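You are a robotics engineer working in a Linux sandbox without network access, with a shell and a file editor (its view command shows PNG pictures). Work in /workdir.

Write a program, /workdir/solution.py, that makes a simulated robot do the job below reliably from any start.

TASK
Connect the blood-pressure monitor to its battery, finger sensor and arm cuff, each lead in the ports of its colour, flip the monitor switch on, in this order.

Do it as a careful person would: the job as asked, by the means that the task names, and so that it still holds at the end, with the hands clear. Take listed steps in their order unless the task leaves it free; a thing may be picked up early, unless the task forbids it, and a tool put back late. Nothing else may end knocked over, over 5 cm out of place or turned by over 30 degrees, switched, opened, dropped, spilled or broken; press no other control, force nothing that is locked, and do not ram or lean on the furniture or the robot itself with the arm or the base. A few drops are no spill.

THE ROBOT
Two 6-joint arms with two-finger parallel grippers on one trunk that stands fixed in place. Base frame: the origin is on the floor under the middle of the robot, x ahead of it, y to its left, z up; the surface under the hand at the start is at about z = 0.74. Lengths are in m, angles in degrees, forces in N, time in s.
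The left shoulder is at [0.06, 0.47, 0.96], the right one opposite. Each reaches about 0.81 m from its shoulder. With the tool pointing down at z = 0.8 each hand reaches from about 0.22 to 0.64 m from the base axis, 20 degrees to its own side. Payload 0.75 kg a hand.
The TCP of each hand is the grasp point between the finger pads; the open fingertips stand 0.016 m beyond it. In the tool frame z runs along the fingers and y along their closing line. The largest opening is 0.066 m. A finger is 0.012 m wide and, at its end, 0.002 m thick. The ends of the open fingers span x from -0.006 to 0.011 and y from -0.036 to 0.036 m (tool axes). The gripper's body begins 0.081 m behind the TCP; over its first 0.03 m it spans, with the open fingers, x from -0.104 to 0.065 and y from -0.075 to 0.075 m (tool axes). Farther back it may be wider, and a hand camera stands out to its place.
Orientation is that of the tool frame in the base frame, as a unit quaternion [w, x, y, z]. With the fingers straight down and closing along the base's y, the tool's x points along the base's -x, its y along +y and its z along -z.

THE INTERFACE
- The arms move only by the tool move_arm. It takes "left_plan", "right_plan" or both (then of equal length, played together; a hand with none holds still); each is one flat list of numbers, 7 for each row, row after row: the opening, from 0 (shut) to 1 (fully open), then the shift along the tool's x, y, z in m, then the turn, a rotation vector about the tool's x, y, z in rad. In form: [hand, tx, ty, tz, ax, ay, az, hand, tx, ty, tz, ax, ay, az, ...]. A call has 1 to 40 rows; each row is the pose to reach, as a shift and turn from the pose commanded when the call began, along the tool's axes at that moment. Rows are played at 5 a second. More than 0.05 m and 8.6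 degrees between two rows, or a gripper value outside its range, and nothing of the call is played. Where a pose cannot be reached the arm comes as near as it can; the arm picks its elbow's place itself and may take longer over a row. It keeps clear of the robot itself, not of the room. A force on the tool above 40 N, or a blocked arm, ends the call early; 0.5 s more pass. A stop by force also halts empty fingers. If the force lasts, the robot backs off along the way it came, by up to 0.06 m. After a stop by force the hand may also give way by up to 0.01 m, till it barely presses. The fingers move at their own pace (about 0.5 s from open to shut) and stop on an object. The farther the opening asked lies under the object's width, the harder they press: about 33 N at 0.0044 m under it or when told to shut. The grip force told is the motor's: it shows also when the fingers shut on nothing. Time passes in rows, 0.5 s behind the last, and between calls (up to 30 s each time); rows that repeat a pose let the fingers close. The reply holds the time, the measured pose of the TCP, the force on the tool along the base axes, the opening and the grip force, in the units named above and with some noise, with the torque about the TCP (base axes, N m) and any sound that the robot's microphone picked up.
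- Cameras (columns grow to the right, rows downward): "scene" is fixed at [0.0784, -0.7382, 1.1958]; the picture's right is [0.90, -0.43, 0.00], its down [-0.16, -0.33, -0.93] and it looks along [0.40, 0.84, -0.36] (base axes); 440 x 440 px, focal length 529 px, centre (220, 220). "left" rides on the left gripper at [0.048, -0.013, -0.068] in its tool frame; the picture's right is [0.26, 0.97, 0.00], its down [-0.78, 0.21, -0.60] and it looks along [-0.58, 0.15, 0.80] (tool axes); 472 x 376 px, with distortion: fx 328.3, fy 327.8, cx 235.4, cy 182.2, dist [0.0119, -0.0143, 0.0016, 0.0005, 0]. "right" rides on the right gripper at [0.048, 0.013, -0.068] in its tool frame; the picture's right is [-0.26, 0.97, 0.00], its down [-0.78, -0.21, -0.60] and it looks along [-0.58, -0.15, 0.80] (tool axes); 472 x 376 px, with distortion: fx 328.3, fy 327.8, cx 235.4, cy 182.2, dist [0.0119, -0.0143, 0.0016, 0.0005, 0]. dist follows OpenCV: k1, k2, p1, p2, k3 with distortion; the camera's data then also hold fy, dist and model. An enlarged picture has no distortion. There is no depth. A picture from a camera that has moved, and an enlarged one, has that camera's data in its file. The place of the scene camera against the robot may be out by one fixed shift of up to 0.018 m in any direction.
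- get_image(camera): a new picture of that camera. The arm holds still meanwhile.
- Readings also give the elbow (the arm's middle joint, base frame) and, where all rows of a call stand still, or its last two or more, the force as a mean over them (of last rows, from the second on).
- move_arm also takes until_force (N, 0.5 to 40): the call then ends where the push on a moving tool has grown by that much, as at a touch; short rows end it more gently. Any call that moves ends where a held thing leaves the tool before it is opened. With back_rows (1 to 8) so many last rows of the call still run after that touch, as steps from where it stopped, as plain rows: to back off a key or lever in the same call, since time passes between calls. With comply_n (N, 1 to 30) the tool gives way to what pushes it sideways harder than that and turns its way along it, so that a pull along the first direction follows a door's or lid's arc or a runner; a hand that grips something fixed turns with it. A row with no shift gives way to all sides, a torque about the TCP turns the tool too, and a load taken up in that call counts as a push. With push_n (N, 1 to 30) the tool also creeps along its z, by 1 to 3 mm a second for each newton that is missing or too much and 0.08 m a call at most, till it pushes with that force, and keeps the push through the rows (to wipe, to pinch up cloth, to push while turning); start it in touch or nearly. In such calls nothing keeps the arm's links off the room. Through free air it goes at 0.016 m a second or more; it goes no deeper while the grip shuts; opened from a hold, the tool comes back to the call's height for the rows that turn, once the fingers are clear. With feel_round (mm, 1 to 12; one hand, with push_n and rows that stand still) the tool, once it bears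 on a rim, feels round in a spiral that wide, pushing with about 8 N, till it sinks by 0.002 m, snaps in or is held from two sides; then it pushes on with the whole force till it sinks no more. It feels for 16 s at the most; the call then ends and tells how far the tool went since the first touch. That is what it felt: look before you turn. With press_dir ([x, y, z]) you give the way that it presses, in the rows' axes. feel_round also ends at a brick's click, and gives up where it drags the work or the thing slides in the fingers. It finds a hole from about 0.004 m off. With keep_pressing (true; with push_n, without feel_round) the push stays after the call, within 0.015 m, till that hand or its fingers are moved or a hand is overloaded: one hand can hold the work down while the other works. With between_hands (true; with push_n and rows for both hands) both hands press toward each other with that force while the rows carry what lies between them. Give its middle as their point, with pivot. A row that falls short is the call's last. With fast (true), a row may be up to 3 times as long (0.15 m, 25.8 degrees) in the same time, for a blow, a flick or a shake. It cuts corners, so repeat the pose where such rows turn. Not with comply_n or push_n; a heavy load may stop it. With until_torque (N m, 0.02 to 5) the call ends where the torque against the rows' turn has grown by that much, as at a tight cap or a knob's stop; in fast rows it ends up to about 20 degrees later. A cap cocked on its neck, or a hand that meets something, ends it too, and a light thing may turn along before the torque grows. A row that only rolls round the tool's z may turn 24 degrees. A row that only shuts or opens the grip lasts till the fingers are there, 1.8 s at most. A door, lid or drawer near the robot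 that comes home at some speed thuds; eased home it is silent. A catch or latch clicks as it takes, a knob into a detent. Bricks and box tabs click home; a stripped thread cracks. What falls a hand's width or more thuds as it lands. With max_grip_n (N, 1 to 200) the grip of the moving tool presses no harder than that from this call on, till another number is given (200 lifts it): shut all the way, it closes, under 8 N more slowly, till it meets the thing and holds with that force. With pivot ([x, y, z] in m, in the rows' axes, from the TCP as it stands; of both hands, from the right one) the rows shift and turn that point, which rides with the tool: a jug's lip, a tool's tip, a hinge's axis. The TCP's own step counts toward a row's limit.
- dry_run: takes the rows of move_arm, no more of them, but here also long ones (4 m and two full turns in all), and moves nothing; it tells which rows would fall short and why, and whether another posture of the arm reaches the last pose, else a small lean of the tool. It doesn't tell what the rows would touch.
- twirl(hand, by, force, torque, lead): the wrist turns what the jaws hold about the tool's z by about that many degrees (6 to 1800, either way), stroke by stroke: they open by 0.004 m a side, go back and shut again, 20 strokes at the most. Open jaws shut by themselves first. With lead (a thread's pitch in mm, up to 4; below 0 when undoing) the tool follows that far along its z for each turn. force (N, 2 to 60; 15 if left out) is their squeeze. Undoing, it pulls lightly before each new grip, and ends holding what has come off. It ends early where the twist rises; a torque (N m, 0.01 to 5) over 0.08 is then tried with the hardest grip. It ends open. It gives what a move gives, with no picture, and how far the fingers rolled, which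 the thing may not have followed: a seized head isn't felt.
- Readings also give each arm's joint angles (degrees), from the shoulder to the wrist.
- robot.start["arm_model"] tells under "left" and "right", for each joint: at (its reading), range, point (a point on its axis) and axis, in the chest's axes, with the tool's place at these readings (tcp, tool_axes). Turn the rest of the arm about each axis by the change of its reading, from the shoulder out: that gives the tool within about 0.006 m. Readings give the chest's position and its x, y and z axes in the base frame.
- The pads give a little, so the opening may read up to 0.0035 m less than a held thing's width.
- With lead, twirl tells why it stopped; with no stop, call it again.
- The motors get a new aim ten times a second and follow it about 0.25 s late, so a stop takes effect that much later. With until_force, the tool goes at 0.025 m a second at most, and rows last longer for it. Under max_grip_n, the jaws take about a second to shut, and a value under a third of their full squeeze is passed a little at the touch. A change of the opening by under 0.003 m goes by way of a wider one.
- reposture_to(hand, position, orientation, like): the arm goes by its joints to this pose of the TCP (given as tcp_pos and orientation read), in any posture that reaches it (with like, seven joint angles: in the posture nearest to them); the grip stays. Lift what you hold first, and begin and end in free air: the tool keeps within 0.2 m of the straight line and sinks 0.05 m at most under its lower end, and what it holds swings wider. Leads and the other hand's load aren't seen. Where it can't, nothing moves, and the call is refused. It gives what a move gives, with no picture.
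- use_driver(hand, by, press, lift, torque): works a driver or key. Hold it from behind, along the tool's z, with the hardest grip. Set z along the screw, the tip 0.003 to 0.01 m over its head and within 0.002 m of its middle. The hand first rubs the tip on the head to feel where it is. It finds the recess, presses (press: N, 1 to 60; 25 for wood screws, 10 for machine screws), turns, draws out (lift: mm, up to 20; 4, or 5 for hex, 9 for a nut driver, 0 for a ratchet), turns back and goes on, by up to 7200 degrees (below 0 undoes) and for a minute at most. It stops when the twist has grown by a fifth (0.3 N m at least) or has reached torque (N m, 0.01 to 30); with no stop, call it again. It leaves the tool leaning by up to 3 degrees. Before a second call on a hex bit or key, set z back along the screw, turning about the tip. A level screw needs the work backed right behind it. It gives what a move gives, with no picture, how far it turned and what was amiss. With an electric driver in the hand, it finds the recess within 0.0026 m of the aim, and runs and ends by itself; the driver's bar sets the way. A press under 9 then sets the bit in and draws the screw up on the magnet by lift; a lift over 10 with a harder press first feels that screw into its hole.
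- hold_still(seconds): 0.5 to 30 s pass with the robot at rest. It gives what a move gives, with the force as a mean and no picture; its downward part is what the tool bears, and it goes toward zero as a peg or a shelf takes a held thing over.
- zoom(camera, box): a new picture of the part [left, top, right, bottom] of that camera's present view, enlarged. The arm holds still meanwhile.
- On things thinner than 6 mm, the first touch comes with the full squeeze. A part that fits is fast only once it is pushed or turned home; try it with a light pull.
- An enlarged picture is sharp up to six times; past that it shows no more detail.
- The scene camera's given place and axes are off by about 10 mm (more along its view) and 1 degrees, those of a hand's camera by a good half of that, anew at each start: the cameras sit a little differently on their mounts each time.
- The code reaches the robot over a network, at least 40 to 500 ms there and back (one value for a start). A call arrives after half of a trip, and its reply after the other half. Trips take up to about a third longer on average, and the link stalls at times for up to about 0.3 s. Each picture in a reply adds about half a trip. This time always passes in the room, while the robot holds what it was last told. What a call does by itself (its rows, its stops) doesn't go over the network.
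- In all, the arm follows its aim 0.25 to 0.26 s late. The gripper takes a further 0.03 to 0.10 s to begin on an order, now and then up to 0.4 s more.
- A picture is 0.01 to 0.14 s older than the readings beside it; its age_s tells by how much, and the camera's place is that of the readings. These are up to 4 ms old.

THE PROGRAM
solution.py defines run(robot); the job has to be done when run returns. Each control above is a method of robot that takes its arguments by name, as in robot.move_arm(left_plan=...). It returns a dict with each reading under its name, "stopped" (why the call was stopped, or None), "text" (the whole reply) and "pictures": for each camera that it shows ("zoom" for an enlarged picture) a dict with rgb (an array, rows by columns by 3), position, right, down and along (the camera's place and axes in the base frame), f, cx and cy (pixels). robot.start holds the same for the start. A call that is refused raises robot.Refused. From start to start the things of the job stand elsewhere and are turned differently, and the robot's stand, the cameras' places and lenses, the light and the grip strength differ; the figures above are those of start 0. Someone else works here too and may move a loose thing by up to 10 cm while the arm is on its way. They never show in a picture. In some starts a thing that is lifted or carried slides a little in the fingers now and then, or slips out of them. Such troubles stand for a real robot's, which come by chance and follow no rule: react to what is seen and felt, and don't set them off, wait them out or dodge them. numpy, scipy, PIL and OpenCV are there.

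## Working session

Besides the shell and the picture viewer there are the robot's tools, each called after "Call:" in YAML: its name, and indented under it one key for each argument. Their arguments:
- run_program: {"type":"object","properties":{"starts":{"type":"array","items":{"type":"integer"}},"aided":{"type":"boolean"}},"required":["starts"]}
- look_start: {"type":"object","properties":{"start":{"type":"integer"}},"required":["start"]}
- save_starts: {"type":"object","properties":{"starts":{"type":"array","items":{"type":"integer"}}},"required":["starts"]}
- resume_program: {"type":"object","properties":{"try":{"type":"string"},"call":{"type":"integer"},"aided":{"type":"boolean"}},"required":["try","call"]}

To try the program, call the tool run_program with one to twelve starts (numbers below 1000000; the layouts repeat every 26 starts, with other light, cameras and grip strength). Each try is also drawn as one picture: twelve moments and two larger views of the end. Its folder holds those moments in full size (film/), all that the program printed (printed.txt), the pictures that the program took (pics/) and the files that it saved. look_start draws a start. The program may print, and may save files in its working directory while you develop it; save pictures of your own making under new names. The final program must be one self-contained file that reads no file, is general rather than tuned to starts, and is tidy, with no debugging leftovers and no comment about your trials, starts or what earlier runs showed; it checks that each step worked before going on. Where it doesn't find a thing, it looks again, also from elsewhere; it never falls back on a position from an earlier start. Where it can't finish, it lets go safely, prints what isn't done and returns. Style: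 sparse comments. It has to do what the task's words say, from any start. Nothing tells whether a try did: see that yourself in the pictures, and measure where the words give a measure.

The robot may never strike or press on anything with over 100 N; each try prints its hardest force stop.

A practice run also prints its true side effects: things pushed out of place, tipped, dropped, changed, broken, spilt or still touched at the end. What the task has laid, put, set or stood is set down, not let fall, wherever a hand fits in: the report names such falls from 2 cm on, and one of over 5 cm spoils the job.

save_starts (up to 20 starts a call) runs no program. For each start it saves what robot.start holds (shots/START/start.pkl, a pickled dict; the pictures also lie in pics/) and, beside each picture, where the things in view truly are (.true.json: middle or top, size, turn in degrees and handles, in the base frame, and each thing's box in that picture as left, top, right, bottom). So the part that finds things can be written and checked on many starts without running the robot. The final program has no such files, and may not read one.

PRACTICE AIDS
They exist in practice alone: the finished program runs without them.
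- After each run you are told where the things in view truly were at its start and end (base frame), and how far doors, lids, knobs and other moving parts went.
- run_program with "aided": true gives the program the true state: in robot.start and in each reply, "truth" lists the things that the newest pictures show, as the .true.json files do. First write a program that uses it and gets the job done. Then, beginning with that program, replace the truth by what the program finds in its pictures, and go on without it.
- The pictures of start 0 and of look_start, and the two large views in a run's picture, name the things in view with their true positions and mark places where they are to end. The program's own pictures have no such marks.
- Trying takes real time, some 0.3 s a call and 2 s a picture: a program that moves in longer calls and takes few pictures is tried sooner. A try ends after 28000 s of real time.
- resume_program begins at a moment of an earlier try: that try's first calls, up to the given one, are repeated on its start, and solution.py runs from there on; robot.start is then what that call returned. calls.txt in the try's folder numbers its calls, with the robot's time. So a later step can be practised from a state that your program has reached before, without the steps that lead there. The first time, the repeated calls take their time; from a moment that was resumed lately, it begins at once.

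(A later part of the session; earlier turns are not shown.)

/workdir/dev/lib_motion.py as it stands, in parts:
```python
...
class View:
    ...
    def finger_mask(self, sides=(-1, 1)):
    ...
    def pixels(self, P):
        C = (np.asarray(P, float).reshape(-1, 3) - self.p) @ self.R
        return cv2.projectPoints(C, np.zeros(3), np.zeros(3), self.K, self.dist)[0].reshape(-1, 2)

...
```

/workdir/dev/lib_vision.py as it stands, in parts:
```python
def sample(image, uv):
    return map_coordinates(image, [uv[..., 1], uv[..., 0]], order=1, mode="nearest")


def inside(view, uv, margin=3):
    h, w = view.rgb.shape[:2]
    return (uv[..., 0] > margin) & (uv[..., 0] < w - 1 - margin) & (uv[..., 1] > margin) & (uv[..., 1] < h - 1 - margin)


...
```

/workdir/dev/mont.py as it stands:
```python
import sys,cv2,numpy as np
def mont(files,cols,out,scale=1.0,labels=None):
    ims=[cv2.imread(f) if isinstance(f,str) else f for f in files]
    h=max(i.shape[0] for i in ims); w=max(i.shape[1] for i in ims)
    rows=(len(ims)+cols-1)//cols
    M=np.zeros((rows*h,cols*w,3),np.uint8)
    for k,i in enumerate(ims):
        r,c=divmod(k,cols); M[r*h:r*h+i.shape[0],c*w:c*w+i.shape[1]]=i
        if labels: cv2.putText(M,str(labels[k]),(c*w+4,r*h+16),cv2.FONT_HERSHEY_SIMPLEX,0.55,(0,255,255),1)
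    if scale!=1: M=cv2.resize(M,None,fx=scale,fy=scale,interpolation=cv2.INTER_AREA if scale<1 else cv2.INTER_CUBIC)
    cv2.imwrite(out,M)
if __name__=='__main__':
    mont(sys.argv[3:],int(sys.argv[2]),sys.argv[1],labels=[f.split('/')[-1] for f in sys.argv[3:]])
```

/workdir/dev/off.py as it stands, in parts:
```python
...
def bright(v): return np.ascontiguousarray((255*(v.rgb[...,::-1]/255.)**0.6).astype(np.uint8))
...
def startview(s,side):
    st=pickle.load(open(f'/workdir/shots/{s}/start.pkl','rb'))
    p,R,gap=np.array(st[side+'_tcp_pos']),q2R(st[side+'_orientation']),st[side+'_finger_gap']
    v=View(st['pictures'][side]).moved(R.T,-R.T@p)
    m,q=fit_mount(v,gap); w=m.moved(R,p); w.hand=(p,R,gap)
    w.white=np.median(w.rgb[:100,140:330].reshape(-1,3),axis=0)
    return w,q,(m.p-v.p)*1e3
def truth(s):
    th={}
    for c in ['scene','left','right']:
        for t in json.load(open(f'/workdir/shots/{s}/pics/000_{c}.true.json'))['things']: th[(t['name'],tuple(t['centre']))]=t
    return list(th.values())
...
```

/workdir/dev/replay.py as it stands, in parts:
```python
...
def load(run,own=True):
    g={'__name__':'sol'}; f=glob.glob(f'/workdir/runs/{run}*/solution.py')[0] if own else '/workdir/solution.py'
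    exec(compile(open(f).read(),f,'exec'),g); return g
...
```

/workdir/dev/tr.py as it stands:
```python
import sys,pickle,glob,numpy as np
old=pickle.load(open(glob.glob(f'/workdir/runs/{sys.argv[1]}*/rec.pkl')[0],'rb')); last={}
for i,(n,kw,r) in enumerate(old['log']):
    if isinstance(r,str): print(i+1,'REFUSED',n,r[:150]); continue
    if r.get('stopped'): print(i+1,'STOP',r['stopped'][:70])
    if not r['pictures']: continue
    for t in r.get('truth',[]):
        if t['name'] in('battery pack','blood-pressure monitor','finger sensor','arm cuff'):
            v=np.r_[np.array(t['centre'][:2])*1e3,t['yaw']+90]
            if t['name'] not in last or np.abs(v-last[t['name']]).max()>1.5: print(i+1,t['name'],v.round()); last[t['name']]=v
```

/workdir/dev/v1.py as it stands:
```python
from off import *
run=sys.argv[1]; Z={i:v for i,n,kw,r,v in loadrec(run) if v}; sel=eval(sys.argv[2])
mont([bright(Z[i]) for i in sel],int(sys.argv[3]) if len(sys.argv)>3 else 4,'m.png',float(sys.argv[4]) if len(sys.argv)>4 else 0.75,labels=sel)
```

```bash
cd /workdir/dev; cat > tx.py <<'E'
import sys,pickle,glob,numpy as np
old=pickle.load(open(glob.glob(f'/workdir/runs/{sys.argv[1]}*/rec.pkl')[0],'rb'))
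np.set_printoptions(precision=1,suppress=True,linewidth=200)
for i in eval(sys.argv[2]):
    n,kw,r=old['log'][i-1]
    if isinstance(r,str): print(i,n,r); continue
    side=[k[:-5] for k in kw if k.endswith('_plan')]
    if not side: print(i,n,kw.get('camera')); continue
    s=side[0]; pl=np.reshape(kw[s+'_plan'],(-1,7))
    print(i,s,len(pl),'open %.2f'%pl[-1,0],pl[-1,1:4]*1e3,'p',np.array(r[s+'_tcp_pos'])*1e3,'F',r[s+'_wrist_force'],'gap',r[s+'_finger_gap'],r[s+'_grip_force'],np.array(r[s+'_joint angles'])[[0,1,3,4,5,6]] if len(sys.argv)>3 else '',(r['stopped'] or '')[:int(sys.argv[3]) if len(sys.argv)>3 else 20],[l for l in r['text'].split('\n') if l.startswith('heard')] or '')
E
python3 tx.py 014_start17 "[28,30,31,127,128,129]" 0;  python3 tx.py 014_start17 "[128,147,148,149,190,191,192,226,350,396,398]" 400 | cut -c1-520
```

```text
28 left 1 open 0.45 [-0.2  0.2  1. ] p [381.6 213.4 759.9] F [-18.3, 11.3, 20.1] gap 0.0307 2.2 [ 55.   32.2 128.   75.1 -37.  -27.4]  
30 left 3 open 0.00 [0. 0. 0.] p [383.1 215.7 759.7] F [-2.3, -0.3, 0.2] gap 0.0126 26.9 [ 54.8  32.4 128.   75.3 -37.4 -27.6]  
31 left 3 open 0.00 [-27.3   2.1 -26.5] p [382.7 219.  791.1] F [5.5, -8.4, -11.7] gap 0.0124 26.7 [ 54.6  26.1 129.1  83.1 -36.4 -37. ]  
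127 zoom right
128 right 3 open 0.00 [0. 0. 0.] p [ 433.7 -184.5  764.3] F [1.3, -0.4, -0.6] gap 0.023 0.0 [ 47.   34.5 122.1  52.2 -30.1 -24.9]  
129 right 3 open 0.00 [-29.1  -2.5 -26. ] p [ 433.6 -187.8  795.1] F [8.4, 8.7, -11.6] gap 0.0116 26.9 [ 46.9  28.7 123.3  59.7 -27.7 -33.6]  
128 right 3 open 0.00 [0. 0. 0.] p [ 433.7 -184.5  764.3] F [1.3, -0.4, -0.6] gap 0.023 0.0 [ 47.   34.5 122.1  52.2 -30.1 -24.9] stopped in row 1 (right hand): the force on the tool passed its limit at 40 N (the readings are from after the stop); the commanded pose is now the measured one 
147 right 3 open 0.00 [-1.4  1.3  1. ] p [477.2  -7.  797.2] F [-15.7, -24.0, 5.7] gap 0.0115 26.8 [ 59.3  56.6  59.5 130.7 -54.3 -89.2]  
148 right 3 open 0.00 [0. 0. 0.] p [477.3  -6.8 796.6] F [-5.9, -8.5, 0.7] gap 0.0115 26.7 [ 59.3  57.   58.5 131.5 -55.1 -89.8] stopped in row 3 (right hand): the force on the tool passed its limit at 40 N (the readings are from after the stop); the commanded pose is now the measured one 
149 right 2 open 0.00 [-3.4  1.3 -3. ] p [477.2  -7.  796.8] F [-7.9, -15.1, 0.2] gap 0.0115 27.1 [ 59.3  57.   58.5 131.6 -55.2 -89.8]  
190 right 4 open 0.45 [18.8  1.5 30.7] p [ 429.9 -241.9  762.3] F [-26.2, -13.8, 26.6] gap 0.0336 8.0 [ 51.3  42.9 100.7 122.7 -60.3 -44.9]  
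191 right 1 open 0.45 [-0.6  2.2  2.3] p [ 430.8 -240.5  762.5] F [0.5, 7.2, 3.3] gap 0.036 1.5 [ 51.5  43.3 100.2 122.5 -60.8 -45.2] stopped in row 1 (right hand): the force on the tool passed its limit at 40 N (the readings are from after the stop); the commanded pose is now the measured one 
192 right 1 open 0.45 [-2.3 10.2  8.6] p [ 439.5 -238.7  763. ] F [-12.4, -11.3, 9.6] gap 0.0303 1.5 [ 50.6  43.7  98.7 122.6 -60.5 -44.9]  
226 right 3 open 0.00 [0. 0. 0.] p [ 440.7 -233.1  763. ] F [0.4, -0.5, -0.7] gap 0.0275 0.0 [ 51.2  45.   96.2 123.6 -62.6 -47. ] stopped in row 1 (right hand): the force on the tool passed its limit at 40 N (the readings are from after the stop); the commanded pose is now the measured one 
350 right 3 open 0.00 [0. 0. 0.] p [440.8 -30.9 761. ] F [0.3, -1.5, 1.0] gap 0.0137 27.0 [ 61.9  52.5  78.9 114.3 -45.2 -70.3] stopped in row 1 (right hand): the force on the tool passed its limit at 40 N (the readings are from after the stop); the commanded pose is now the measured one 
396 right 7 open 1.00 [-51.1  -7.4  85.3] p [532.8 -25.1 952.1] F [-16.1, -15.8, -0.9] gap 0.0657 0.1 [43.3 35.4 68.3 -0.1 33.7  0.1]  
398 right 2 open 0.00 [ 5.2 -7.8 20. ] p [541.9 -26.1 949.2] F [11.5, 9.7, 1.7] gap 0.0174 5.5 [42.6 36.6 66.9  0.2 33.3 -0.8] stopped in row 2 (right hand): the force on the tool passed its limit at 40 N (the readings are from after the stop); the commanded pose is now the measured one 
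```

```bash
cd /workdir; cut -c1-110 runs/014_start8/notes.txt | grep -v -e ' feed' -e ' push' -e ' aim' -e track | sed -n '4,62p'; cd dev;  python3 tx.py 014_start17 "[122,124,125,126,222,223,224,346,347,348]"
```

```text
 12 == black call 12
 13 loose 0.27 (2.48, [445, 301, 747], 3) (2.48, [448, 240, 747], 2)
 17 port [520.6 252.7 777.5] [56.3 10.7 -1.7] 0.82
 20 port [529.2 249.1 781.4] [56.2 11.1  0.4] 1.0
 22 plugs (2.41, [431, 256, 741], -2)
 23 plug [  7.2 -50.7  98.6] [-39.2  -2.6  41.7] 0.76
 25 plug [-0.6 -0.4 30. ] [-39.2  -0.1  41.8] 0.88
 29 plug [ 4.2  3.8 11.9] [-40.7  -0.2  40.3] 0.69
 32 plug [ 4.8  0.2 11.2] [-40.6  -0.7  40.5] 0.71
 32 lying [ 4.8  0.  11.2] 44.9
 35 held [ 4.5  0.3 11.1] 44.2 [73 66] 0.28
 37 held [ 4.5  0.1 11. ] 44.3 [62 62] 0.17
 39 held [ 4.5  0.2 11.1] 44.8 [75 33] 0.18
 41 held [ 4.   0.2 10.8] 41.8 [70 34] 0.19
 44 held [ 3.4 -0.2 10.4] 41.5 [54 34] 0.87
 51 FAILED black plug slid in the fingers
 51 == black call 51
 55 loose 0.24 (2.48, [453, 242, 747], 7) (2.47, [448, 304, 747], 5)
 60 port [529.8 247.9 781.7] [56.2 11.1  0.3] 1.0
 62 plugs (2.05, [461, 253, 729], -19)
 63 plug [  2.8 -57.1 111.2] [ -6.4 -20.2  53.2] 0.43
 65 plug [35.2  6.5 35.3] [-12.2  -6.1  55.7] 0.25
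 65 FAILED black plug not clear
 65 == black call 65
 69 loose 0.24 (2.47, [448, 304, 747], 5) (2.46, [451, 242, 747], 7)
 74 port [530.8 247.7 781.6] [56.2 11.2  0.3] 1.0
 76 plugs (2.46, [443, 255, 735], 2)
 77 plug [  3.7 -50.   97.5] [-39.6  -3.1  41.3] 0.76
 79 plug [ 9.1  7.3 33.9] [-39.   -0.2  41.9] 0.9
 83 plug [ 5.1  2.3 11. ] [-40.2  -0.1  40.8] 0.5
 86 plug [ 4.5  0.6 11.4] [-40.2  -0.4  40.8] 0.6
 86 lying [ 4.5  0.  11.4] 45.5
 89 held [ 4.3 -0.1 11.3] 45.7 [73 63] 0.32
 91 held [ 4.  -0.1 11.1] 44.3 [78 13] 0.13
 93 held [ 4.  -0.1 11.1] 44.6 [69 22] 0.14
 95 held [ 3.5 -0.4 10.8] 45.7 [42 23] 0.97
102 FAILED black plug slid in the fingers
102 == black call 102
106 loose 0.24 (2.46, [451, 242, 747], 8) (2.45, [451, 303, 747], 6)
111 port [530.1 247.9 781.8] [56.2 11.1  0.2] 1.0
113 plugs (2.3, [431, 256, 745], -1)
114 plug [  9.3 -49.9  95.5] [-39.6  -2.9  41.3] 0.9
116 plug [11.   8.1 33.1] [-38.5  -0.4  42.4] 0.9
120 plug [6.2 2.  9.8] [-40.2   0.3  40.9] 0.52
122 plug [ 4.8 -0.5 11.8] [-40.4   0.3  40.6] 0.52
122 lying [ 4.8 -0.  11.8] 45.2
125 held [ 4.  -0.1 11.3] 45.1 [69 63] 0.84
127 held [ 3.8 -0.  11.2] 44.1 [72 22] 0.12
129 held [ 3.7 -0.  11.1] 43.9 [72 18] 0.15
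131 held [ 3.5  0.  11. ] 43.1 [63 52] 0.2
134 held [ 3.7 -0.5 11.1] 47.3 [61 15] 0.97
141 FAILED black plug slid in the fingers
141 == black call 141
145 loose 0.24 (2.45, [450, 241, 747], 9) (2.43, [454, 304, 747], 6)
150 port [530.  247.8 781.5] [56.2 11.1  0.2] 1.0
152 plugs (2.35, [428, 257, 747], -1)
153 plug [  6.2 -54.   94.7] [-39.8  -3.1  41.1] 0.81
155 plug [ 8.9  6.8 32.9] [-38.8  -1.   42.2] 0.88
159 plug [ 5.9  1.9 10.5] [-40.2   0.2  40.9] 0.55
122 right 6 open 0.64 [  2.6 -19.   60.3] p [ 420.7 -191.4  772.7] F [-9.3, -7.7, 7.7] gap 0.042 0.1   
124 right 5 open 0.45 [-0.3  4.7 15.9] p [ 430.3 -183.1  764.2] F [-17.6, -12.0, 19.6] gap 0.0305 1.0   
125 right 1 open 0.45 [ 1.3 -2.4  2.2] p [ 430.7 -182.8  764. ] F [-17.5, -10.8, 18.9] gap 0.03 0.1   
126 right 1 open 0.45 [ 0.1 -1.1  1.5] p [ 431.1 -182.6  764. ] F [-20.6, -11.1, 21.9] gap 0.0305 0.9   
222 zoom right
223 right 1 open 0.45 [-0.2  0.9  1.2] p [ 438.7 -233.8  762.3] F [-23.2, -12.2, 23.1] gap 0.0318 3.8   
224 right 1 open 0.45 [-0.3 -0.1  1.2] p [ 438.9 -233.7  762.2] F [-23.5, -10.0, 24.0] gap 0.0319 3.7   
346 zoom right
347 right 1 open 0.45 [-0.8 -1.7  1.7] p [437.6 -28.5 760.7] F [-6.7, 5.4, 10.5] gap 0.0301 0.4   
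348 right 1 open 0.45 [-1.1 -1.4  1.5] p [437.6 -28.6 760.7] F [-14.0, -8.2, 13.7] gap 0.0301 1.0   
```

```bash
cd /workdir/dev; python3 v1.py 014_start8 "[22,29,35,41,44,62,63,95,134,157,282,281]" 4 0.7 2>&1 | tail -1; grep -n -e ' aim' -e ' track' ../runs/014_start8/notes.txt | sed -n 1,16p;  cut -c1-110 ../runs/014_start8/notes.txt | grep -v -e ' feed' -e ' push' -e ' aim' -e track -e 'plug \[' | awk '$1>255'; grep -e zoom -e get_image ../runs/014_start8/calls.txt | awk '$1>150 && $1<160'
```

```text
KeyError: 157
16: 37 track [ 0.7  2.8 -1.9] 0.72
18: 39 track [-0.6  0.9  1.3] 0.3
19: 39 aim -24.3 [-1.8  9.2 -3.1]
21: 41 track [-0.1  0.4  0.3] 0.28
22: 41 aim -15.6 [-0.1  0.7 -2.1]
23: 42 aim -8.9 [ 0.2 -1.2  0. ]
44: 91 track [-0.8  4.4 -2.8] 0.43
46: 93 track [-0.1  1.   1.1] 0.4
47: 93 aim -28.8 [-0.3  1.4 -4.1]
61:127 track [ 0.2  4.  -2.7] 0.44
63:129 track [-0.1  1.   1.2] 0.34
64:129 aim -29.6 [-0.3  1.7 -2.2]
66:131 track [-0.2  0.8  0.3] 0.27
67:131 aim -14.8 [-0.   0.  -0.5]
68:132 aim -9.2 [ 0.2 -1.1 -0.3]
94:202 track [ 0.5 -0.1  0. ] 0.33
257 held [ 4.9 -0.2 11.7] 44.7 [60 76] 0.15
259 held [ 4.9 -0.2 11.7] 44.6 [52 62] 0.13
262 held [ 4.9 -0.2 11.7] 44.6 [60 94] 0.11
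269   FEEL 15.1 [0.1 0.9 0.6] heard: snap stopped in row 3 (right hand): it sank and bears again, or is held f
272 == orange call 272
277 loose 0.05 (2.48, [449, 73, 747], 15) (2.48, [398, 110, 747], 29)
282 port [539.8  44.  787.8] [57.1 -4.4  0.7] 0.68
282 FAILED orange port not seen
293 orange (np.float64(0.95), [569, 96, 767]) (np.float64(0.96), [545, 54, 770]) (np.float64(0.94), [509, -303
293 == orange call 293
296 loose 0.09 (2.48, [448, 69, 747], 15) (2.48, [400, 109, 747], 25)
296 hand over [430. -10. 747.] [1. 0. 0.]
300 plugs (2.48, [442, 16, 746], 11) (2.41, [405, 61, 745], 20)
313 lying [ 4.5  0.  12. ] 43.3
320 == orange call 320
325 loose -0.01 (2.48, [382, 74, 747], 23) (2.48, [400, -45, 747], 2)
330 port [543.2  41.9 788.1] [57.2 -3.9  1.1] 1.0
332 plugs (2.48, [409, 57, 741], 23)
345 lying [ 5.8  0.  10.8] 46.9
348 held [ 6.3  0.3 11.1] 50.4 [ 29 100] 0.41
353 FAILED orange plug slid in the fingers
353 == orange call 353
358 loose -0.05 (2.48, [403, -44, 747], 3)
358 hand over [410. -80. 747.] [ 0.9 -0.5  0. ]
362 plugs (2.48, [414, -34, 739], 5)
375 lying [ 5.6 -0.  11.7] 46.2
382 == orange call 382
386 loose -0.08 (2.48, [390, 79, 747], 23) (2.48, [413, -84, 747], -23)
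391 port [543.4  41.9 788.8] [57.2 -3.9  1.2] 1.0
393 plugs (2.48, [408, 59, 741], 24)
406 lying [ 5.8  0.  10.9] 46.8
409 held [ 5.4  0.3 10.6] 45.2 [ 76 100] 0.32
411 held [ 5.4  0.2 10.6] 45.2 [ 76 100] 0.03
413 held [ 5.4  0.2 10.6] 45.4 [64 78] 0.05
415 held [ 5.3  0.2 10.5] 44.2 [68 39] 0.13
418 held [ 5.2  0.2 10.5] 44.0 [76 47] 0.15
445 taken [False, False, True, True, True, False]
450 rocker None
152 195.2 s get_image
153 195.8 s zoom
155 198.7 s zoom
159 202.6 s zoom
```

```bash
cd /workdir/dev; python3 v1.py 014_start8 "[22,29,35,41,44,62,95,134,281,282,348,450]" 4 0.7 2>&1 | tail -1
```

```text
(no output)
```

View /workdir/dev/m.png

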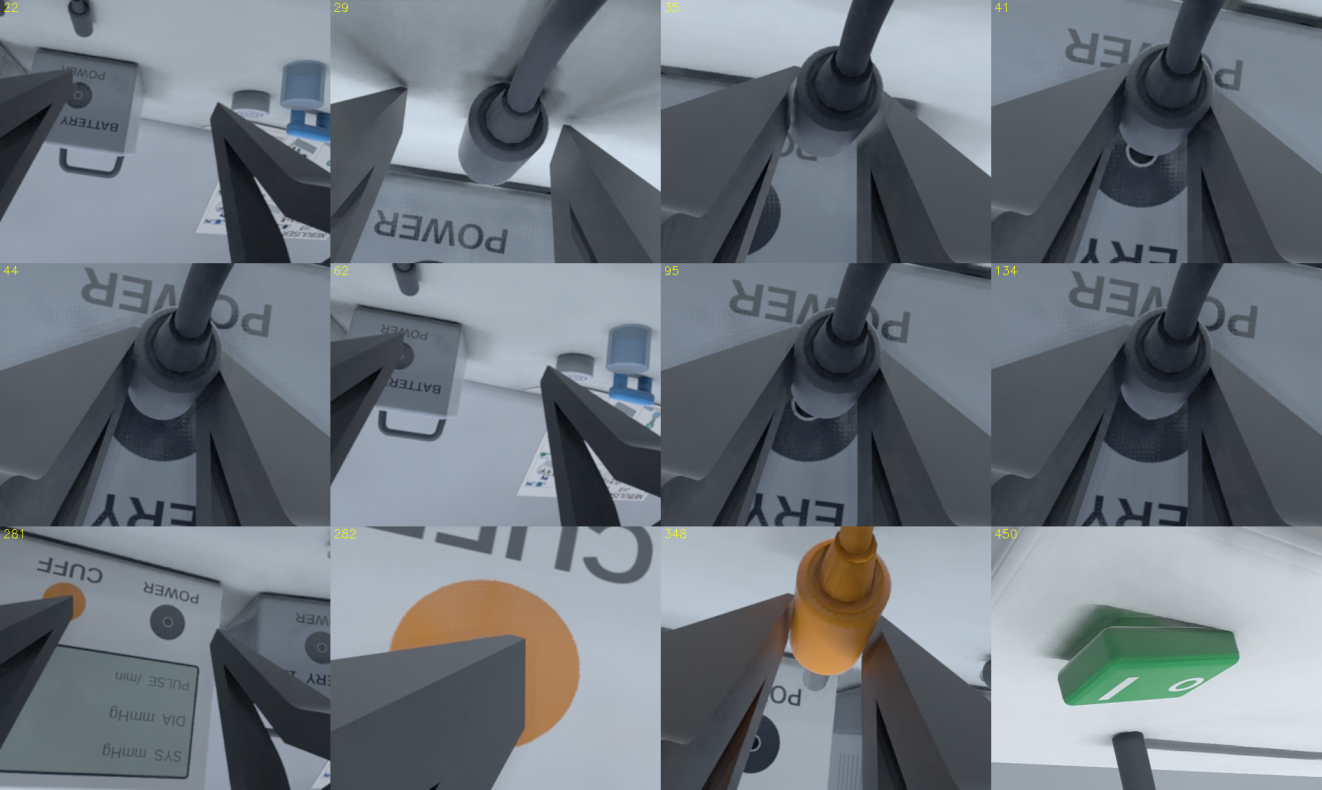

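```bash
cd /workdir/dev; cut -c1-120 ../runs/014_start0/notes.txt | grep -v -e ' push' -e 'plug \[' | sed -n '4,200p' | awk '$1<=330' | awk '!(/ held/ && $1>150 && $1<285) && !($1>55 && $1<100 && (/ feed/||/ held/||/ aim/||/ track/)) && !($1>225 && $1<262 && (/ feed/||/ held/||/ aim/||/ track/))' ; python3 tr.py 014_start0 | grep -v '^3 '
```

```text
 12 == black call 12
 15 loose 0.2
 17 loose 0.26 (2.43, [353, 214, 747], 36) (2.19, [393, 169, 747], 18)
 21 port [534.6 136.8 788.5] [57.3 -0.6  1.6] 1.0
 23 plugs
 23 FAILED black plug not seen
 23 == black call 23
 27 loose 0.21 (2.1, [401, 171, 747], 28)
 32 port [534.9 136.7 788.5] [57.3 -0.2  1.8] 1.0
 34 plugs (2.2, [361, 199, 747], 44)
 41 lying [ 5.3  0.  10.8] 40.7
 44 held [ 5.9  0.3 11. ] 45.2 [ 24 100] 0.62
 49 FAILED black plug slid in the fingers
 49 == black call 49
 53 loose 0.21 (2.45, [353, 214, 747], 38) (2.33, [389, 170, 747], 26)
 58 port [535.1 136.5 788.6] [57.3 -0.2  1.7] 1.0
 60 plugs (2.33, [359, 197, 747], 39)
 67 lying [ 5.3 -0.  11.3] 44.9
 94 == black call 94
 98 loose 0.21
100 loose 0.26
102 loose 0.08
105 loose -0.08
107 loose -0.26
107 FAILED black plug not found
107 == black call 107
109 loose 0.21
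111 loose 0.26
113 loose 0.08
116 loose -0.08
118 loose -0.26
118 FAILED black plug not found
118 == blue call 118
120 loose -0.24 (2.48, [452, -206, 747], 6) (2.47, [459, -269, 747], 6)
125 port [531.4 -15.7 782.3] [57.3 -0.6 -0.9] 1.0
128 port [531.7 -16.3 781.9] [57.3 -0.5 -0.8] 1.0
130 plugs (2.48, [454, -232, 745], 3)
136 lying [ 5.4 -0.  11.5] 44.5
139 held [ 5.5 -0.3 11.6] 42.7 [ 60 100] 0.58
143 held [ 5.4 -0.4 11.6] 42.6 [70 90] 0.06
143 track [ 1.2  1.7 -0.1] 0.67
145 held [ 5.5 -0.4 11.6] 43.3 [ 66 100] 0.09
145 track [-0.4 -0.1 -0. ] 0.44
145 aim -30.2 [-0.1 -2.3 -3.6]
147 held [ 5.6 -0.3 11.6] 43.3 [66 95] 0.06
147 track [ 0.  -0.1  0.3] 0.3
147 aim -16.3 [-0.   0.7 -0.9]
148 aim -9.1 [0.  1.  0.2]
150 held [ 5.5 -0.3 11.6] 43.8 [ 60 100] 0.17
150 track [ 0.  -0.1  0.3] 0.23
150 aim -4.7 [0.  0.8 1.5]
151   feed -3.0 -2.6 [0.  0.4 1.8] [-6.8 -8.4  5.3] 
152   feed -1.5 -1.0 [0.  1.3 0.2] [-13.8 -20.8   4.1] 
153   feed 0.0 0.2 [0.  1.5 0.5] [-10.4 -13.    4.4] 
154   feed 1.5 1.9 [0.  1.5 0.2] [-11.3 -16.1   4.7] 
155   feed 3.0 2.2 [0.  1.6 0. ] [-11.4 -13.7   5.8] 
156   feed 4.5 2.3 [ 0.   1.7 -0.1] [-9.9 -8.5  5. ] 
157   feed 6.0 2.6 [ 0.   1.9 -0.2] [-14.1 -14.1   5.3] 
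158   FEEL 2.4 [ 0.   1.9 -0.8]  stopped in row 3 (right hand): the force on the tool passed its limit at 40 N (the read
173 track [ 1.3 -0.4 -0.6] 0.68
175 track [-0.  -0.8 -0.2] 0.19
175 aim -27.4 [ 0.3  3.1 16.4]
177 track [0.  0.3 0.5] 0.29
177 aim -16.3 [0.  0.3 2.6]
178 aim -8.2 [0.  1.3 0.9]
180 track [ 0.   0.4 -0.1] 0.26
180 aim -5.0 [0.  0.7 0.1]
181   feed -3.0 -2.8 [0.  0.1 0.7] [-14.7 -20.6   4.1] 
182   feed -1.5 -1.1 [0.  0.9 0.4] [-13.7 -21.1   5.3] 
183   feed 0.0 0.7 [0.  2.  0.9] [-14.4 -21.1   4. ] 
184   feed 1.5 1.6 [0.  2.  0.6] [-17.9 -23.    6.6] 
185   feed 3.0 1.8 [0.  2.1 0.5] [-17.8 -21.4   6.6] 
186   feed 4.5 1.8 [0.  2.  0.3] [-22.1 -26.5   6.9] 
187   FEEL 1.4 [0.  1.8 0.2]  stopped in row 3 (right hand): the force on the tool passed its limit at 40 N (the reading
191 track [ 0.1 -0.  -0.1] 0.61
193 track [-0.5  0.1  0.2] 0.44
193 aim -28.7 [-0.  -0.4 -0.8]
195 track [ 0. -0.  0.] 0.31
195 aim -16.6 [-0.  -0.8  0.3]
196 aim -9.1 [0.  0.7 0.8]
198 track [ 0.  -0.1  0.2] 0.26
198 aim -4.9 [ 0.   0.8 -0.1]
199   feed -3.0 -3.0 [ 0.  -0.3  0.7] [-14.4 -19.7   4.1] 
200   feed -1.5 -1.7 [-0.  -0.3 -0.6] [-13.8 -18.6   5.8] 
201   feed 0.0 0.0 [-0.  -0.5 -0.6] [-11.7 -16.    5. ] 
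202   feed 1.5 0.9 [-0.  -0.2 -1.3] [-14.8 -21.5   4.7] 
203   feed 3.0 1.5 [-0.   0.6 -1.6] [-16.8 -23.5   5.8] 
204   feed 4.5 1.5 [-0.   2.6 -2.2] [-17.9 -22.    5.6] 
205   FEEL 1.4 [-0.  11.  -8.7]  stopped in row 3 (right hand): the force on the tool passed its limit at 40 N (the read
214 FAILED blue plug would not go home
214 == blue call 214
218 loose -0.27 (2.48, [426, -237, 747], 2) (2.47, [453, -202, 747], 4)
222 port [532.4 -17.3 781.8] [57.3 -0.2 -0.7] 1.0
224 plugs (2.48, [425, -266, 747], 0) (2.48, [454, -232, 745], 1)
230 lying [ 5.2  0.  12.1] 44.5
261 == blue call 261
265 loose -0.24 (2.47, [425, -237, 747], -48)
270 port [ 489.3 -118.2  784.9] [ 55.2 -15.5   0.3] 1.0
273 port [ 485.8 -118.1  782.8] [ 55.2 -15.4  -0.6] 1.0
275 plugs (2.48, [415, -268, 741], -50)
282 lying [ 5.6  0.  12.2] 44.4
285 held [ 4.1 -0.1 11.5] 42.5 [67 95] 1.21
290 FAILED blue plug slid in the fingers
290 == blue call 290
294 loose -0.24 (2.48, [423, -237, 747], -50)
299 port [ 486.4 -117.8  782.9] [ 55.2 -15.4  -0.6] 1.0
301 plugs (2.48, [414, -268, 741], -52)
308 lying [ 5.3  0.  12.1] 44.7
311 held [ 4.  -0.1 11.5] 41.9 [70 95] 0.89
315 held [ 4.  -0.1 11.5] 41.7 [77 91] 0.08
315 track [2.7 1.5 0.2] 0.66
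317 held [ 4.1 -0.1 11.5] 42.3 [ 77 100] 0.07
317 track [-0.8  0.2  0.5] 0.47
317 aim -30.1 [ 0.2  0.9 -2.1]
319 held [ 4.1 -0.1 11.5] 42.3 [70 77] 0.07
319 track [-0. -0.  0.] 0.34
319 aim -16.6 [-0.2 -0.9 -0.4]
320 aim -9.1 [ 0.   0.1 -0.5]
322 held [ 4.1 -0.  11.5] 42.4 [66 71] 0.07
322 track [ 0.1  0.2 -0.2] 0.27
322 aim -4.8 [-0.2 -0.8 -0.2]
323   feed -3.0 -3.0 [-0.3 -1.1  0.2] [-5.9 -6.4  3.9] 
324   feed -1.5 -1.3 [-0.4 -1.4  0.5] [ -9.4 -13.9   4.9] 
325   feed 0.0 -0.1 [-0.4 -1.4  0.8] [-10.1 -12.8   4.2] 
326   feed 1.5 1.0 [-0.1 -0.3  0.5] [ -9.5 -14.2   4.8] 
327   feed 3.0 1.9 [ 0.   0.1 -0.1] [-11.  -12.7   4.6] 
328   feed 4.5 2.4 [ 0.1  0.3 -0.1] [ -9.2 -11.1   3.9] 
329   feed 6.0 3.2 [ 0.   0.2 -0.2] [-12.9 -12.8   5.9] 
158 STOP stopped in row 3 (right hand): the force on the tool passed its limit 
169 STOP stopped in row 2 (right hand): the force on the tool passed its limit 
187 STOP stopped in row 3 (right hand): the force on the tool passed its limit 
205 STOP stopped in row 3 (right hand): the force on the tool passed its limit 
444 finger sensor [ 550. -133.    9.]
446 finger sensor [ 550. -135.   12.]
448 finger sensor [ 550. -136.   14.]
499 STOP stopped in row 3 (right hand): it sank and bears again, or is held fro
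523 arm cuff [ 600. -279.    0.]
```

```bash
cd /workdir/dev; cut -c1-120 ../runs/014_start0/notes.txt | grep -v -e 'plug \[' -e ' held' -e ' track'| awk '$1>=330' | awk '!($1>365 && $1<428 && (/ feed/||/ push/||/ aim/)) && !($1>470 && $1<492)'; python3 v1.py 014_start0 "[15,23,44,98,100,150,180,198,322,444,448,523]" 4 0.7 2>&1 | tail -1
```

```text
330   push 2 2.0 3.7 [ 0.   0.2 -0.3] [-14.1 -13.8   6.5]  
331   push 5 1.0 4.9 [ 0.1  0.3 -0.4] [-14.1 -11.4   4.5]  
332   push 5 1.6 6.8 [ 0.   0.1 -0.5] [-13.2 -10.8   3.9]  
333   push 5 2.4 7.6 [ 0.1  0.2 -0.2] [-15.7 -12.2   5.5]  
334   push 8 1.3 9.0 [ 0.   0.  -0.3] [-17.9  -9.3   5.5]  
335   push 8 1.9 9.6 [ 0.1  0.2 -0.5] [-18.7 -11.3   5.2]  
336   push 11 1.1 10.2 [ 0.1  0.2 -0.3] [-21.6 -10.9   6.6]  
337   push 14 1.2 14.9 [-0.2 -0.8 -0.5] [-21.1 -11.6   4.7] heard: snap 
340 == orange call 340
345 loose 0.09 (2.48, [454, 61, 747], -17) (2.48, [485, 114, 747], -16)
350 port [537.   61.5 789.2] [57.3 -0.   1. ] 1.0
352 plugs (2.48, [474, 86, 745], -19) (2.1, [447, 35, 750], -44)
359 lying [ 4.9  0.  10.7] 44.8
394 == orange call 394
398 loose 0.06 (2.48, [453, 59, 747], -9)
398 hand over [430. -10. 747.] [1. 0. 0.]
402 plugs (2.48, [445, 33, 746], -12)
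408 lying [ 4.8 -0.  11. ] 44.7
415 == orange call 415
420 loose -0.01 (2.48, [424, -14, 747], -18)
425 port [ 526.5 -290.7  787.6] [57.3 -1.6  0.6] 1.0
428 port [ 525.9 -291.3  786.4] [57.3 -1.4  0.4] 1.0
430 plugs (2.48, [422, -41, 742], -21)
437 lying [ 4.6  0.  11.1] 44.9
446 aim -31.2 [ 0.1  2.5 -0.1]
448 aim -15.6 [-0.  -1.  -1.8]
449 aim -8.3 [-0.  -1.2  0.9]
460 FAILED orange plug slid in the fingers
460 == orange call 460
464 loose -0.01 (2.48, [426, -17, 747], -15)
469 port [ 526.1 -291.6  786. ] [57.3 -1.4  0.4] 1.0
492 aim -4.8 [-0.  -0.2  0.4]
493   feed -3.0 -2.8 [0.  0.7 0.9] [-9.  -5.4  6.6] 
494   feed -1.5 -1.6 [-0.  -1.2 -0.5] [-11.6  -6.3   5.6] 
495   feed 0.0 -0.2 [-0.  -0.4 -0.4] [-10.2  -6.5   5.4] 
496   feed 1.5 0.5 [ 0.   0.1 -0.3] [-8.7 -4.1  7.8] 
497   feed 3.0 0.8 [ 0.   0.1 -0.8] [-15.8  -5.6   9.3] 
498   feed 4.5 1.0 [ 0.   0.3 -0.6] [-21.5  -7.2  10.8] 
500   push 2 2.0 17.2 [ 0.   0.8 -0.6] [-19.1  -6.4   5.1]  
501   push 5 1.0 17.7 [ 0.   1.2 -0.5] [-13.4  -3.6   3.9]  
502   push 8 1.0 18.0 [ 0.   1.4 -0.5] [-24.   -7.4   3.3]  
503   push 11 1.0 19.2 [0.  1.8 0.2] [-22.3  -7.4   5.5]  
504   push 11 1.7 21.6 [0.1 3.  2.2] [-25.2  -6.8   2.8]  
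505   push 11 2.9 25.4 [0.  2.1 4. ] [-22.7  -7.4   2.3]  
506   push 11 3.0 27.6 [-0.   0.2  4.1] [-30.2  -9.8   4.3]  
507   push 11 2.7 29.4 [-0.  -0.4  3.8] [-29.3  -8.8   4.9]  
508   push 11 2.3 29.8 [-0.   0.2  3.5] [-27.2  -6.6   5.2]  
509   push 14 1.0 31.2 [-0.  -0.1  3.4] [-21.5  -2.8   2.5]  
510   push 14 1.9 32.6 [-0.  -0.2  3.7] [-28.4  -5.9   2.6]  
511   push 14 1.9 34.1 [-0.  -0.3  3.6] [-28.8  -5.5   3.3]  
512   push 14 2.0 35.4 [-0.  -0.1  3.6] [-28.4  -5.7   3. ]  
513   push 14 1.8 36.2 [-0.  -0.1  3.3] [-29.5  -6.9   3.7] heard: snap 
520 taken [False, True, True, True, True, True]
525 rocker (array([574.2, -14. , 921.5]), array([ 2.1, -8.9, 56.6]), np.float64(-0.006862935633195951))
530   press -0.004 [-0.8 -0.2  2.6] [18.8 15.5  1.4] 
531   press 0.0 [-0.5 -0.4 -0.3] [12.   9.3  9.6] heard: click
534 rocker (array([574.4, -15.9, 921.8]), array([ 0.4, 10.5, 56.3]), np.float64(-0.010103068895916521))
534 taken switch True
```

View /workdir/dev/m.png

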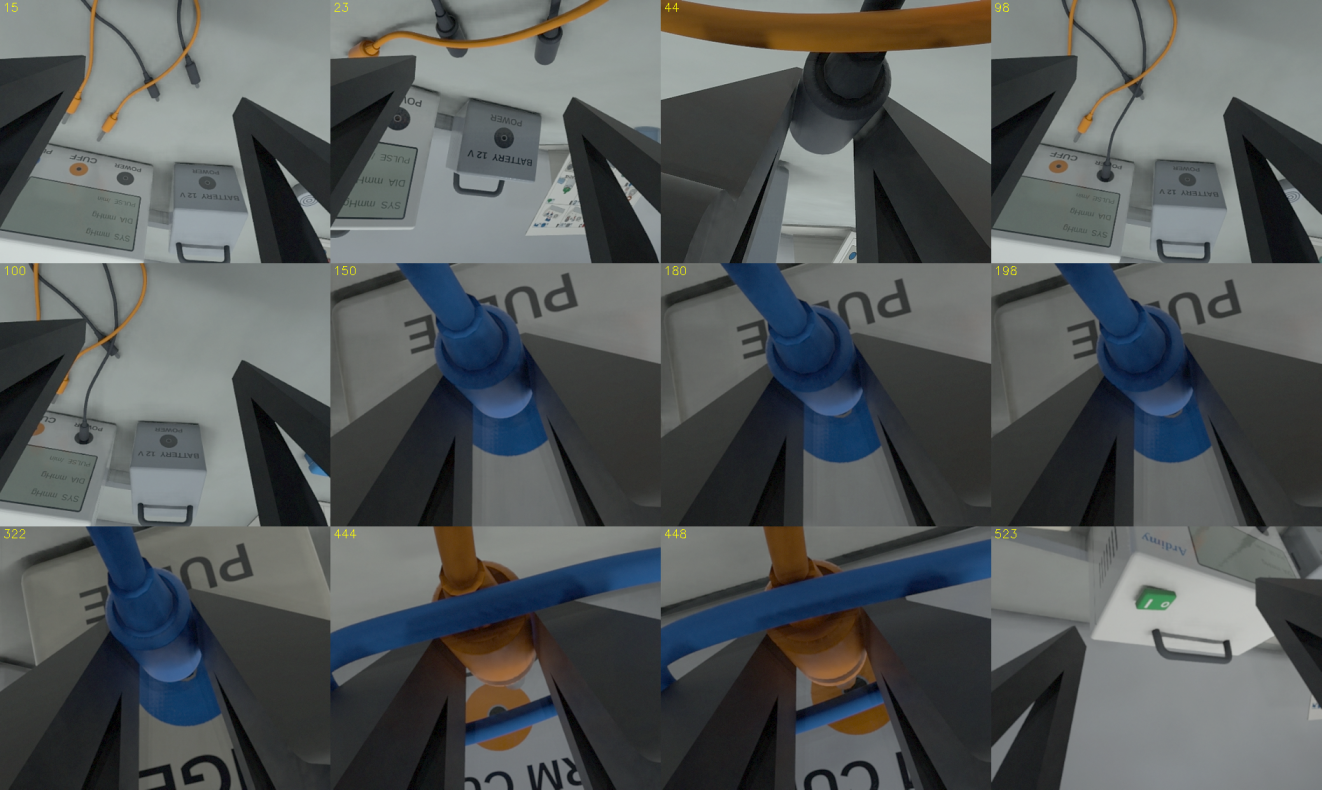

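View /workdir/runs/014_start0/film.png

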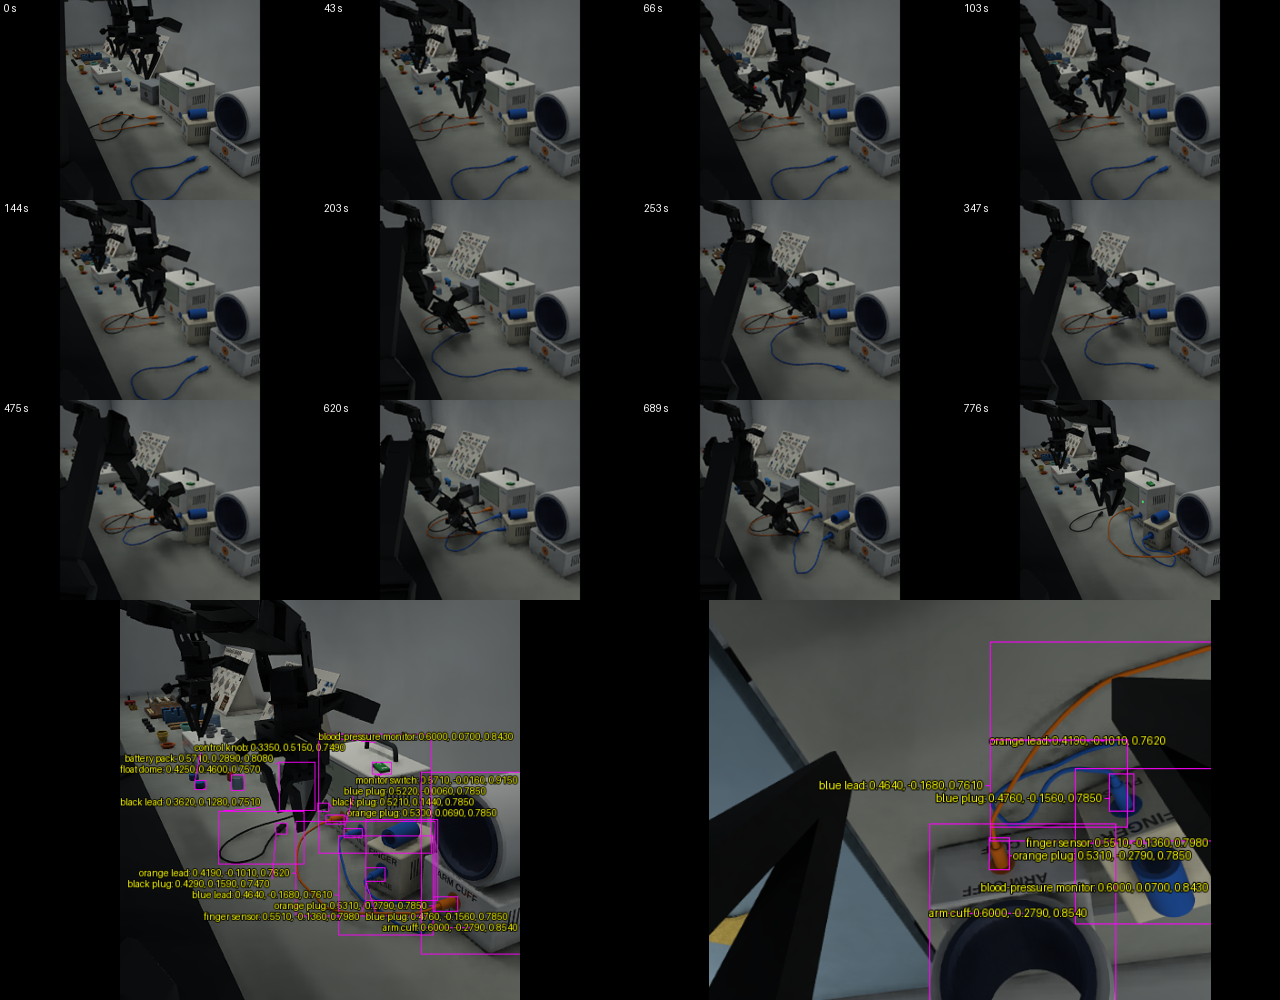

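```bash
cd /workdir/dev; cat > lay.py <<'E'
from off import *
ims=[]
for s in range(26):
    T=truth(s); P={}
    for t in T:
        if t['name'].endswith('plug'): P.setdefault(t['name'][:-5],set()).add((round(t['centre'][1]*100),round(t['centre'][0]*100),round(t['yaw']+90)))
    print(s,*[f"{c[:3]}:"+' '.join('%d,%d,%d'%(x,y,a) for y,x,a in sorted(P.get(c,[]),reverse=True)) for c in('black','orange','blue')],sep=' | ')
    X,Y=np.meshgrid(np.arange(0.24,0.56,0.002),np.arange(-0.36,0.36,0.002),indexing='ij')
    G=np.stack([X,Y,np.full_like(X,0.745)],-1)[::-1,::-1]
    im=np.zeros(X.shape+(3,),np.uint8); best=np.full(X.shape,9.)
    st=pickle.load(open(f'/workdir/shots/{s}/start.pkl','rb'))
    for side in('left','right'):
        v,_,_=startview(s,side); uv=v.pixels(G).reshape(*X.shape,2)
        ok=inside(v,uv)&(sample(v.finger_mask(),uv)<.5); d=np.abs(G[...,1]-v.p[1])
        w=cv2.remap(bright(v),uv[...,0].astype('f4'),uv[...,1].astype('f4'),1); m=ok&(d<best); im[m]=w[m]; best[m]=d[m]
    ims.append(im)
mont(ims,4,'m.png',1.0,labels=list(range(26)))
E
python3 lay.py
```

```text
0 | bla:35,20,36 38,15,36 | ora:47,10,-20 45,4,-20 | blu:45,-22,5 45,-28,5
1 | bla:42,25,36 46,20,36 | ora:42,0,37 46,-5,37 | blu:41,-23,29 44,-28,29
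2 | bla:46,23,-13 44,17,-19 | ora:44,10,-24 41,4,-26 | blu:38,-12,31 41,-17,31
3 | bla:47,17,-4 46,11,-4 | ora:46,-3,2 46,-9,5 | blu:45,-25,-36 41,-30,-35
4 | bla:40,26,13 42,20,12 | ora:42,9,-20 40,3,-21 | blu:40,-16,-26 37,-22,-26
5 | bla:42,21,12 43,15,9 | ora:45,2,-29 42,-3,-29 | blu:43,-17,-22 41,-22,-22
6 | bla:40,19,23 42,13,19 | ora:42,4,4 42,-2,-2 | blu:41,-16,32 44,-21,32
7 | bla:46,22,-28 43,17,-28 | ora:47,-3,-27 44,-8,-27 | blu:42,-16,-14 40,-22,-14
8 | bla:44,28,4 44,22,4 | ora:39,8,29 42,3,24 | blu:45,-14,-14 43,-20,-14
9 | bla:41,19,12 43,13,16 | ora:42,5,-32 39,0,-31 | blu:44,-21,19 46,-26,19
10 | bla:40,26,18 42,20,18 | ora:46,2,-17 44,-3,-17 | blu:42,-23,-12 41,-29,-12
11 | bla:47,17,-9 46,11,-9 | ora:42,5,19 44,-1,19 | blu:44,-20,-9 43,-26,-9
12 | bla:42,16,2 42,10,2 | ora:43,6,19 45,0,19 | blu:43,-14,17 44,-19,17
13 | bla:47,25,9 48,20,8 | ora:46,5,-35 43,1,-38 | blu:43,-19,30 46,-24,30
14 | bla:45,22,25 47,16,25 | ora:41,5,34 45,0,34 | blu:41,-24,12 43,-29,12
15 | bla:40,24,18 42,18,18 | ora:39,3,23 42,-2,22 | blu:44,-20,-39 40,-25,-39
16 | bla:37,25,26 40,20,26 | ora:44,-3,-5 44,-9,-5 | blu:42,-16,-1 41,-22,-1
17 | bla:39,22,5 39,17,5 | ora:46,4,-4 46,-2,-4 | blu:44,-18,14 45,-24,14
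18 | bla:41,25,-21 39,20,-21 | ora:44,4,-30 41,-1,-30 | blu:37,-15,34 40,-20,34
19 | bla:43,21,-19 41,15,-19 | ora:42,6,-20 40,1,-20 | blu:37,-16,29 40,-21,29
20 | bla:39,21,15 41,15,15 | ora:40,2,33 44,-3,33 | blu:41,-22,-1 41,-28,-1
21 | bla:43,21,-6 43,15,-6 | ora:41,10,-23 43,3,-20 | blu:36,-11,32 39,-16,32
22 | bla:38,18,18 40,12,17 | ora:39,2,3 41,-4,8 | blu:41,-17,16 43,-23,16
23 | bla:40,20,-4 40,14,-4 | ora:45,-5,-9 44,-10,-9 | blu:38,-16,28 41,-21,28
24 | bla:45,23,5 46,17,5 | ora:48,-1,2 48,-7,2 | blu:41,-12,10 42,-18,10
25 | bla:48,19,2 48,13,-1 | ora:45,4,-19 43,-1,-20 | blu:43,-19,2 44,-25,2
```

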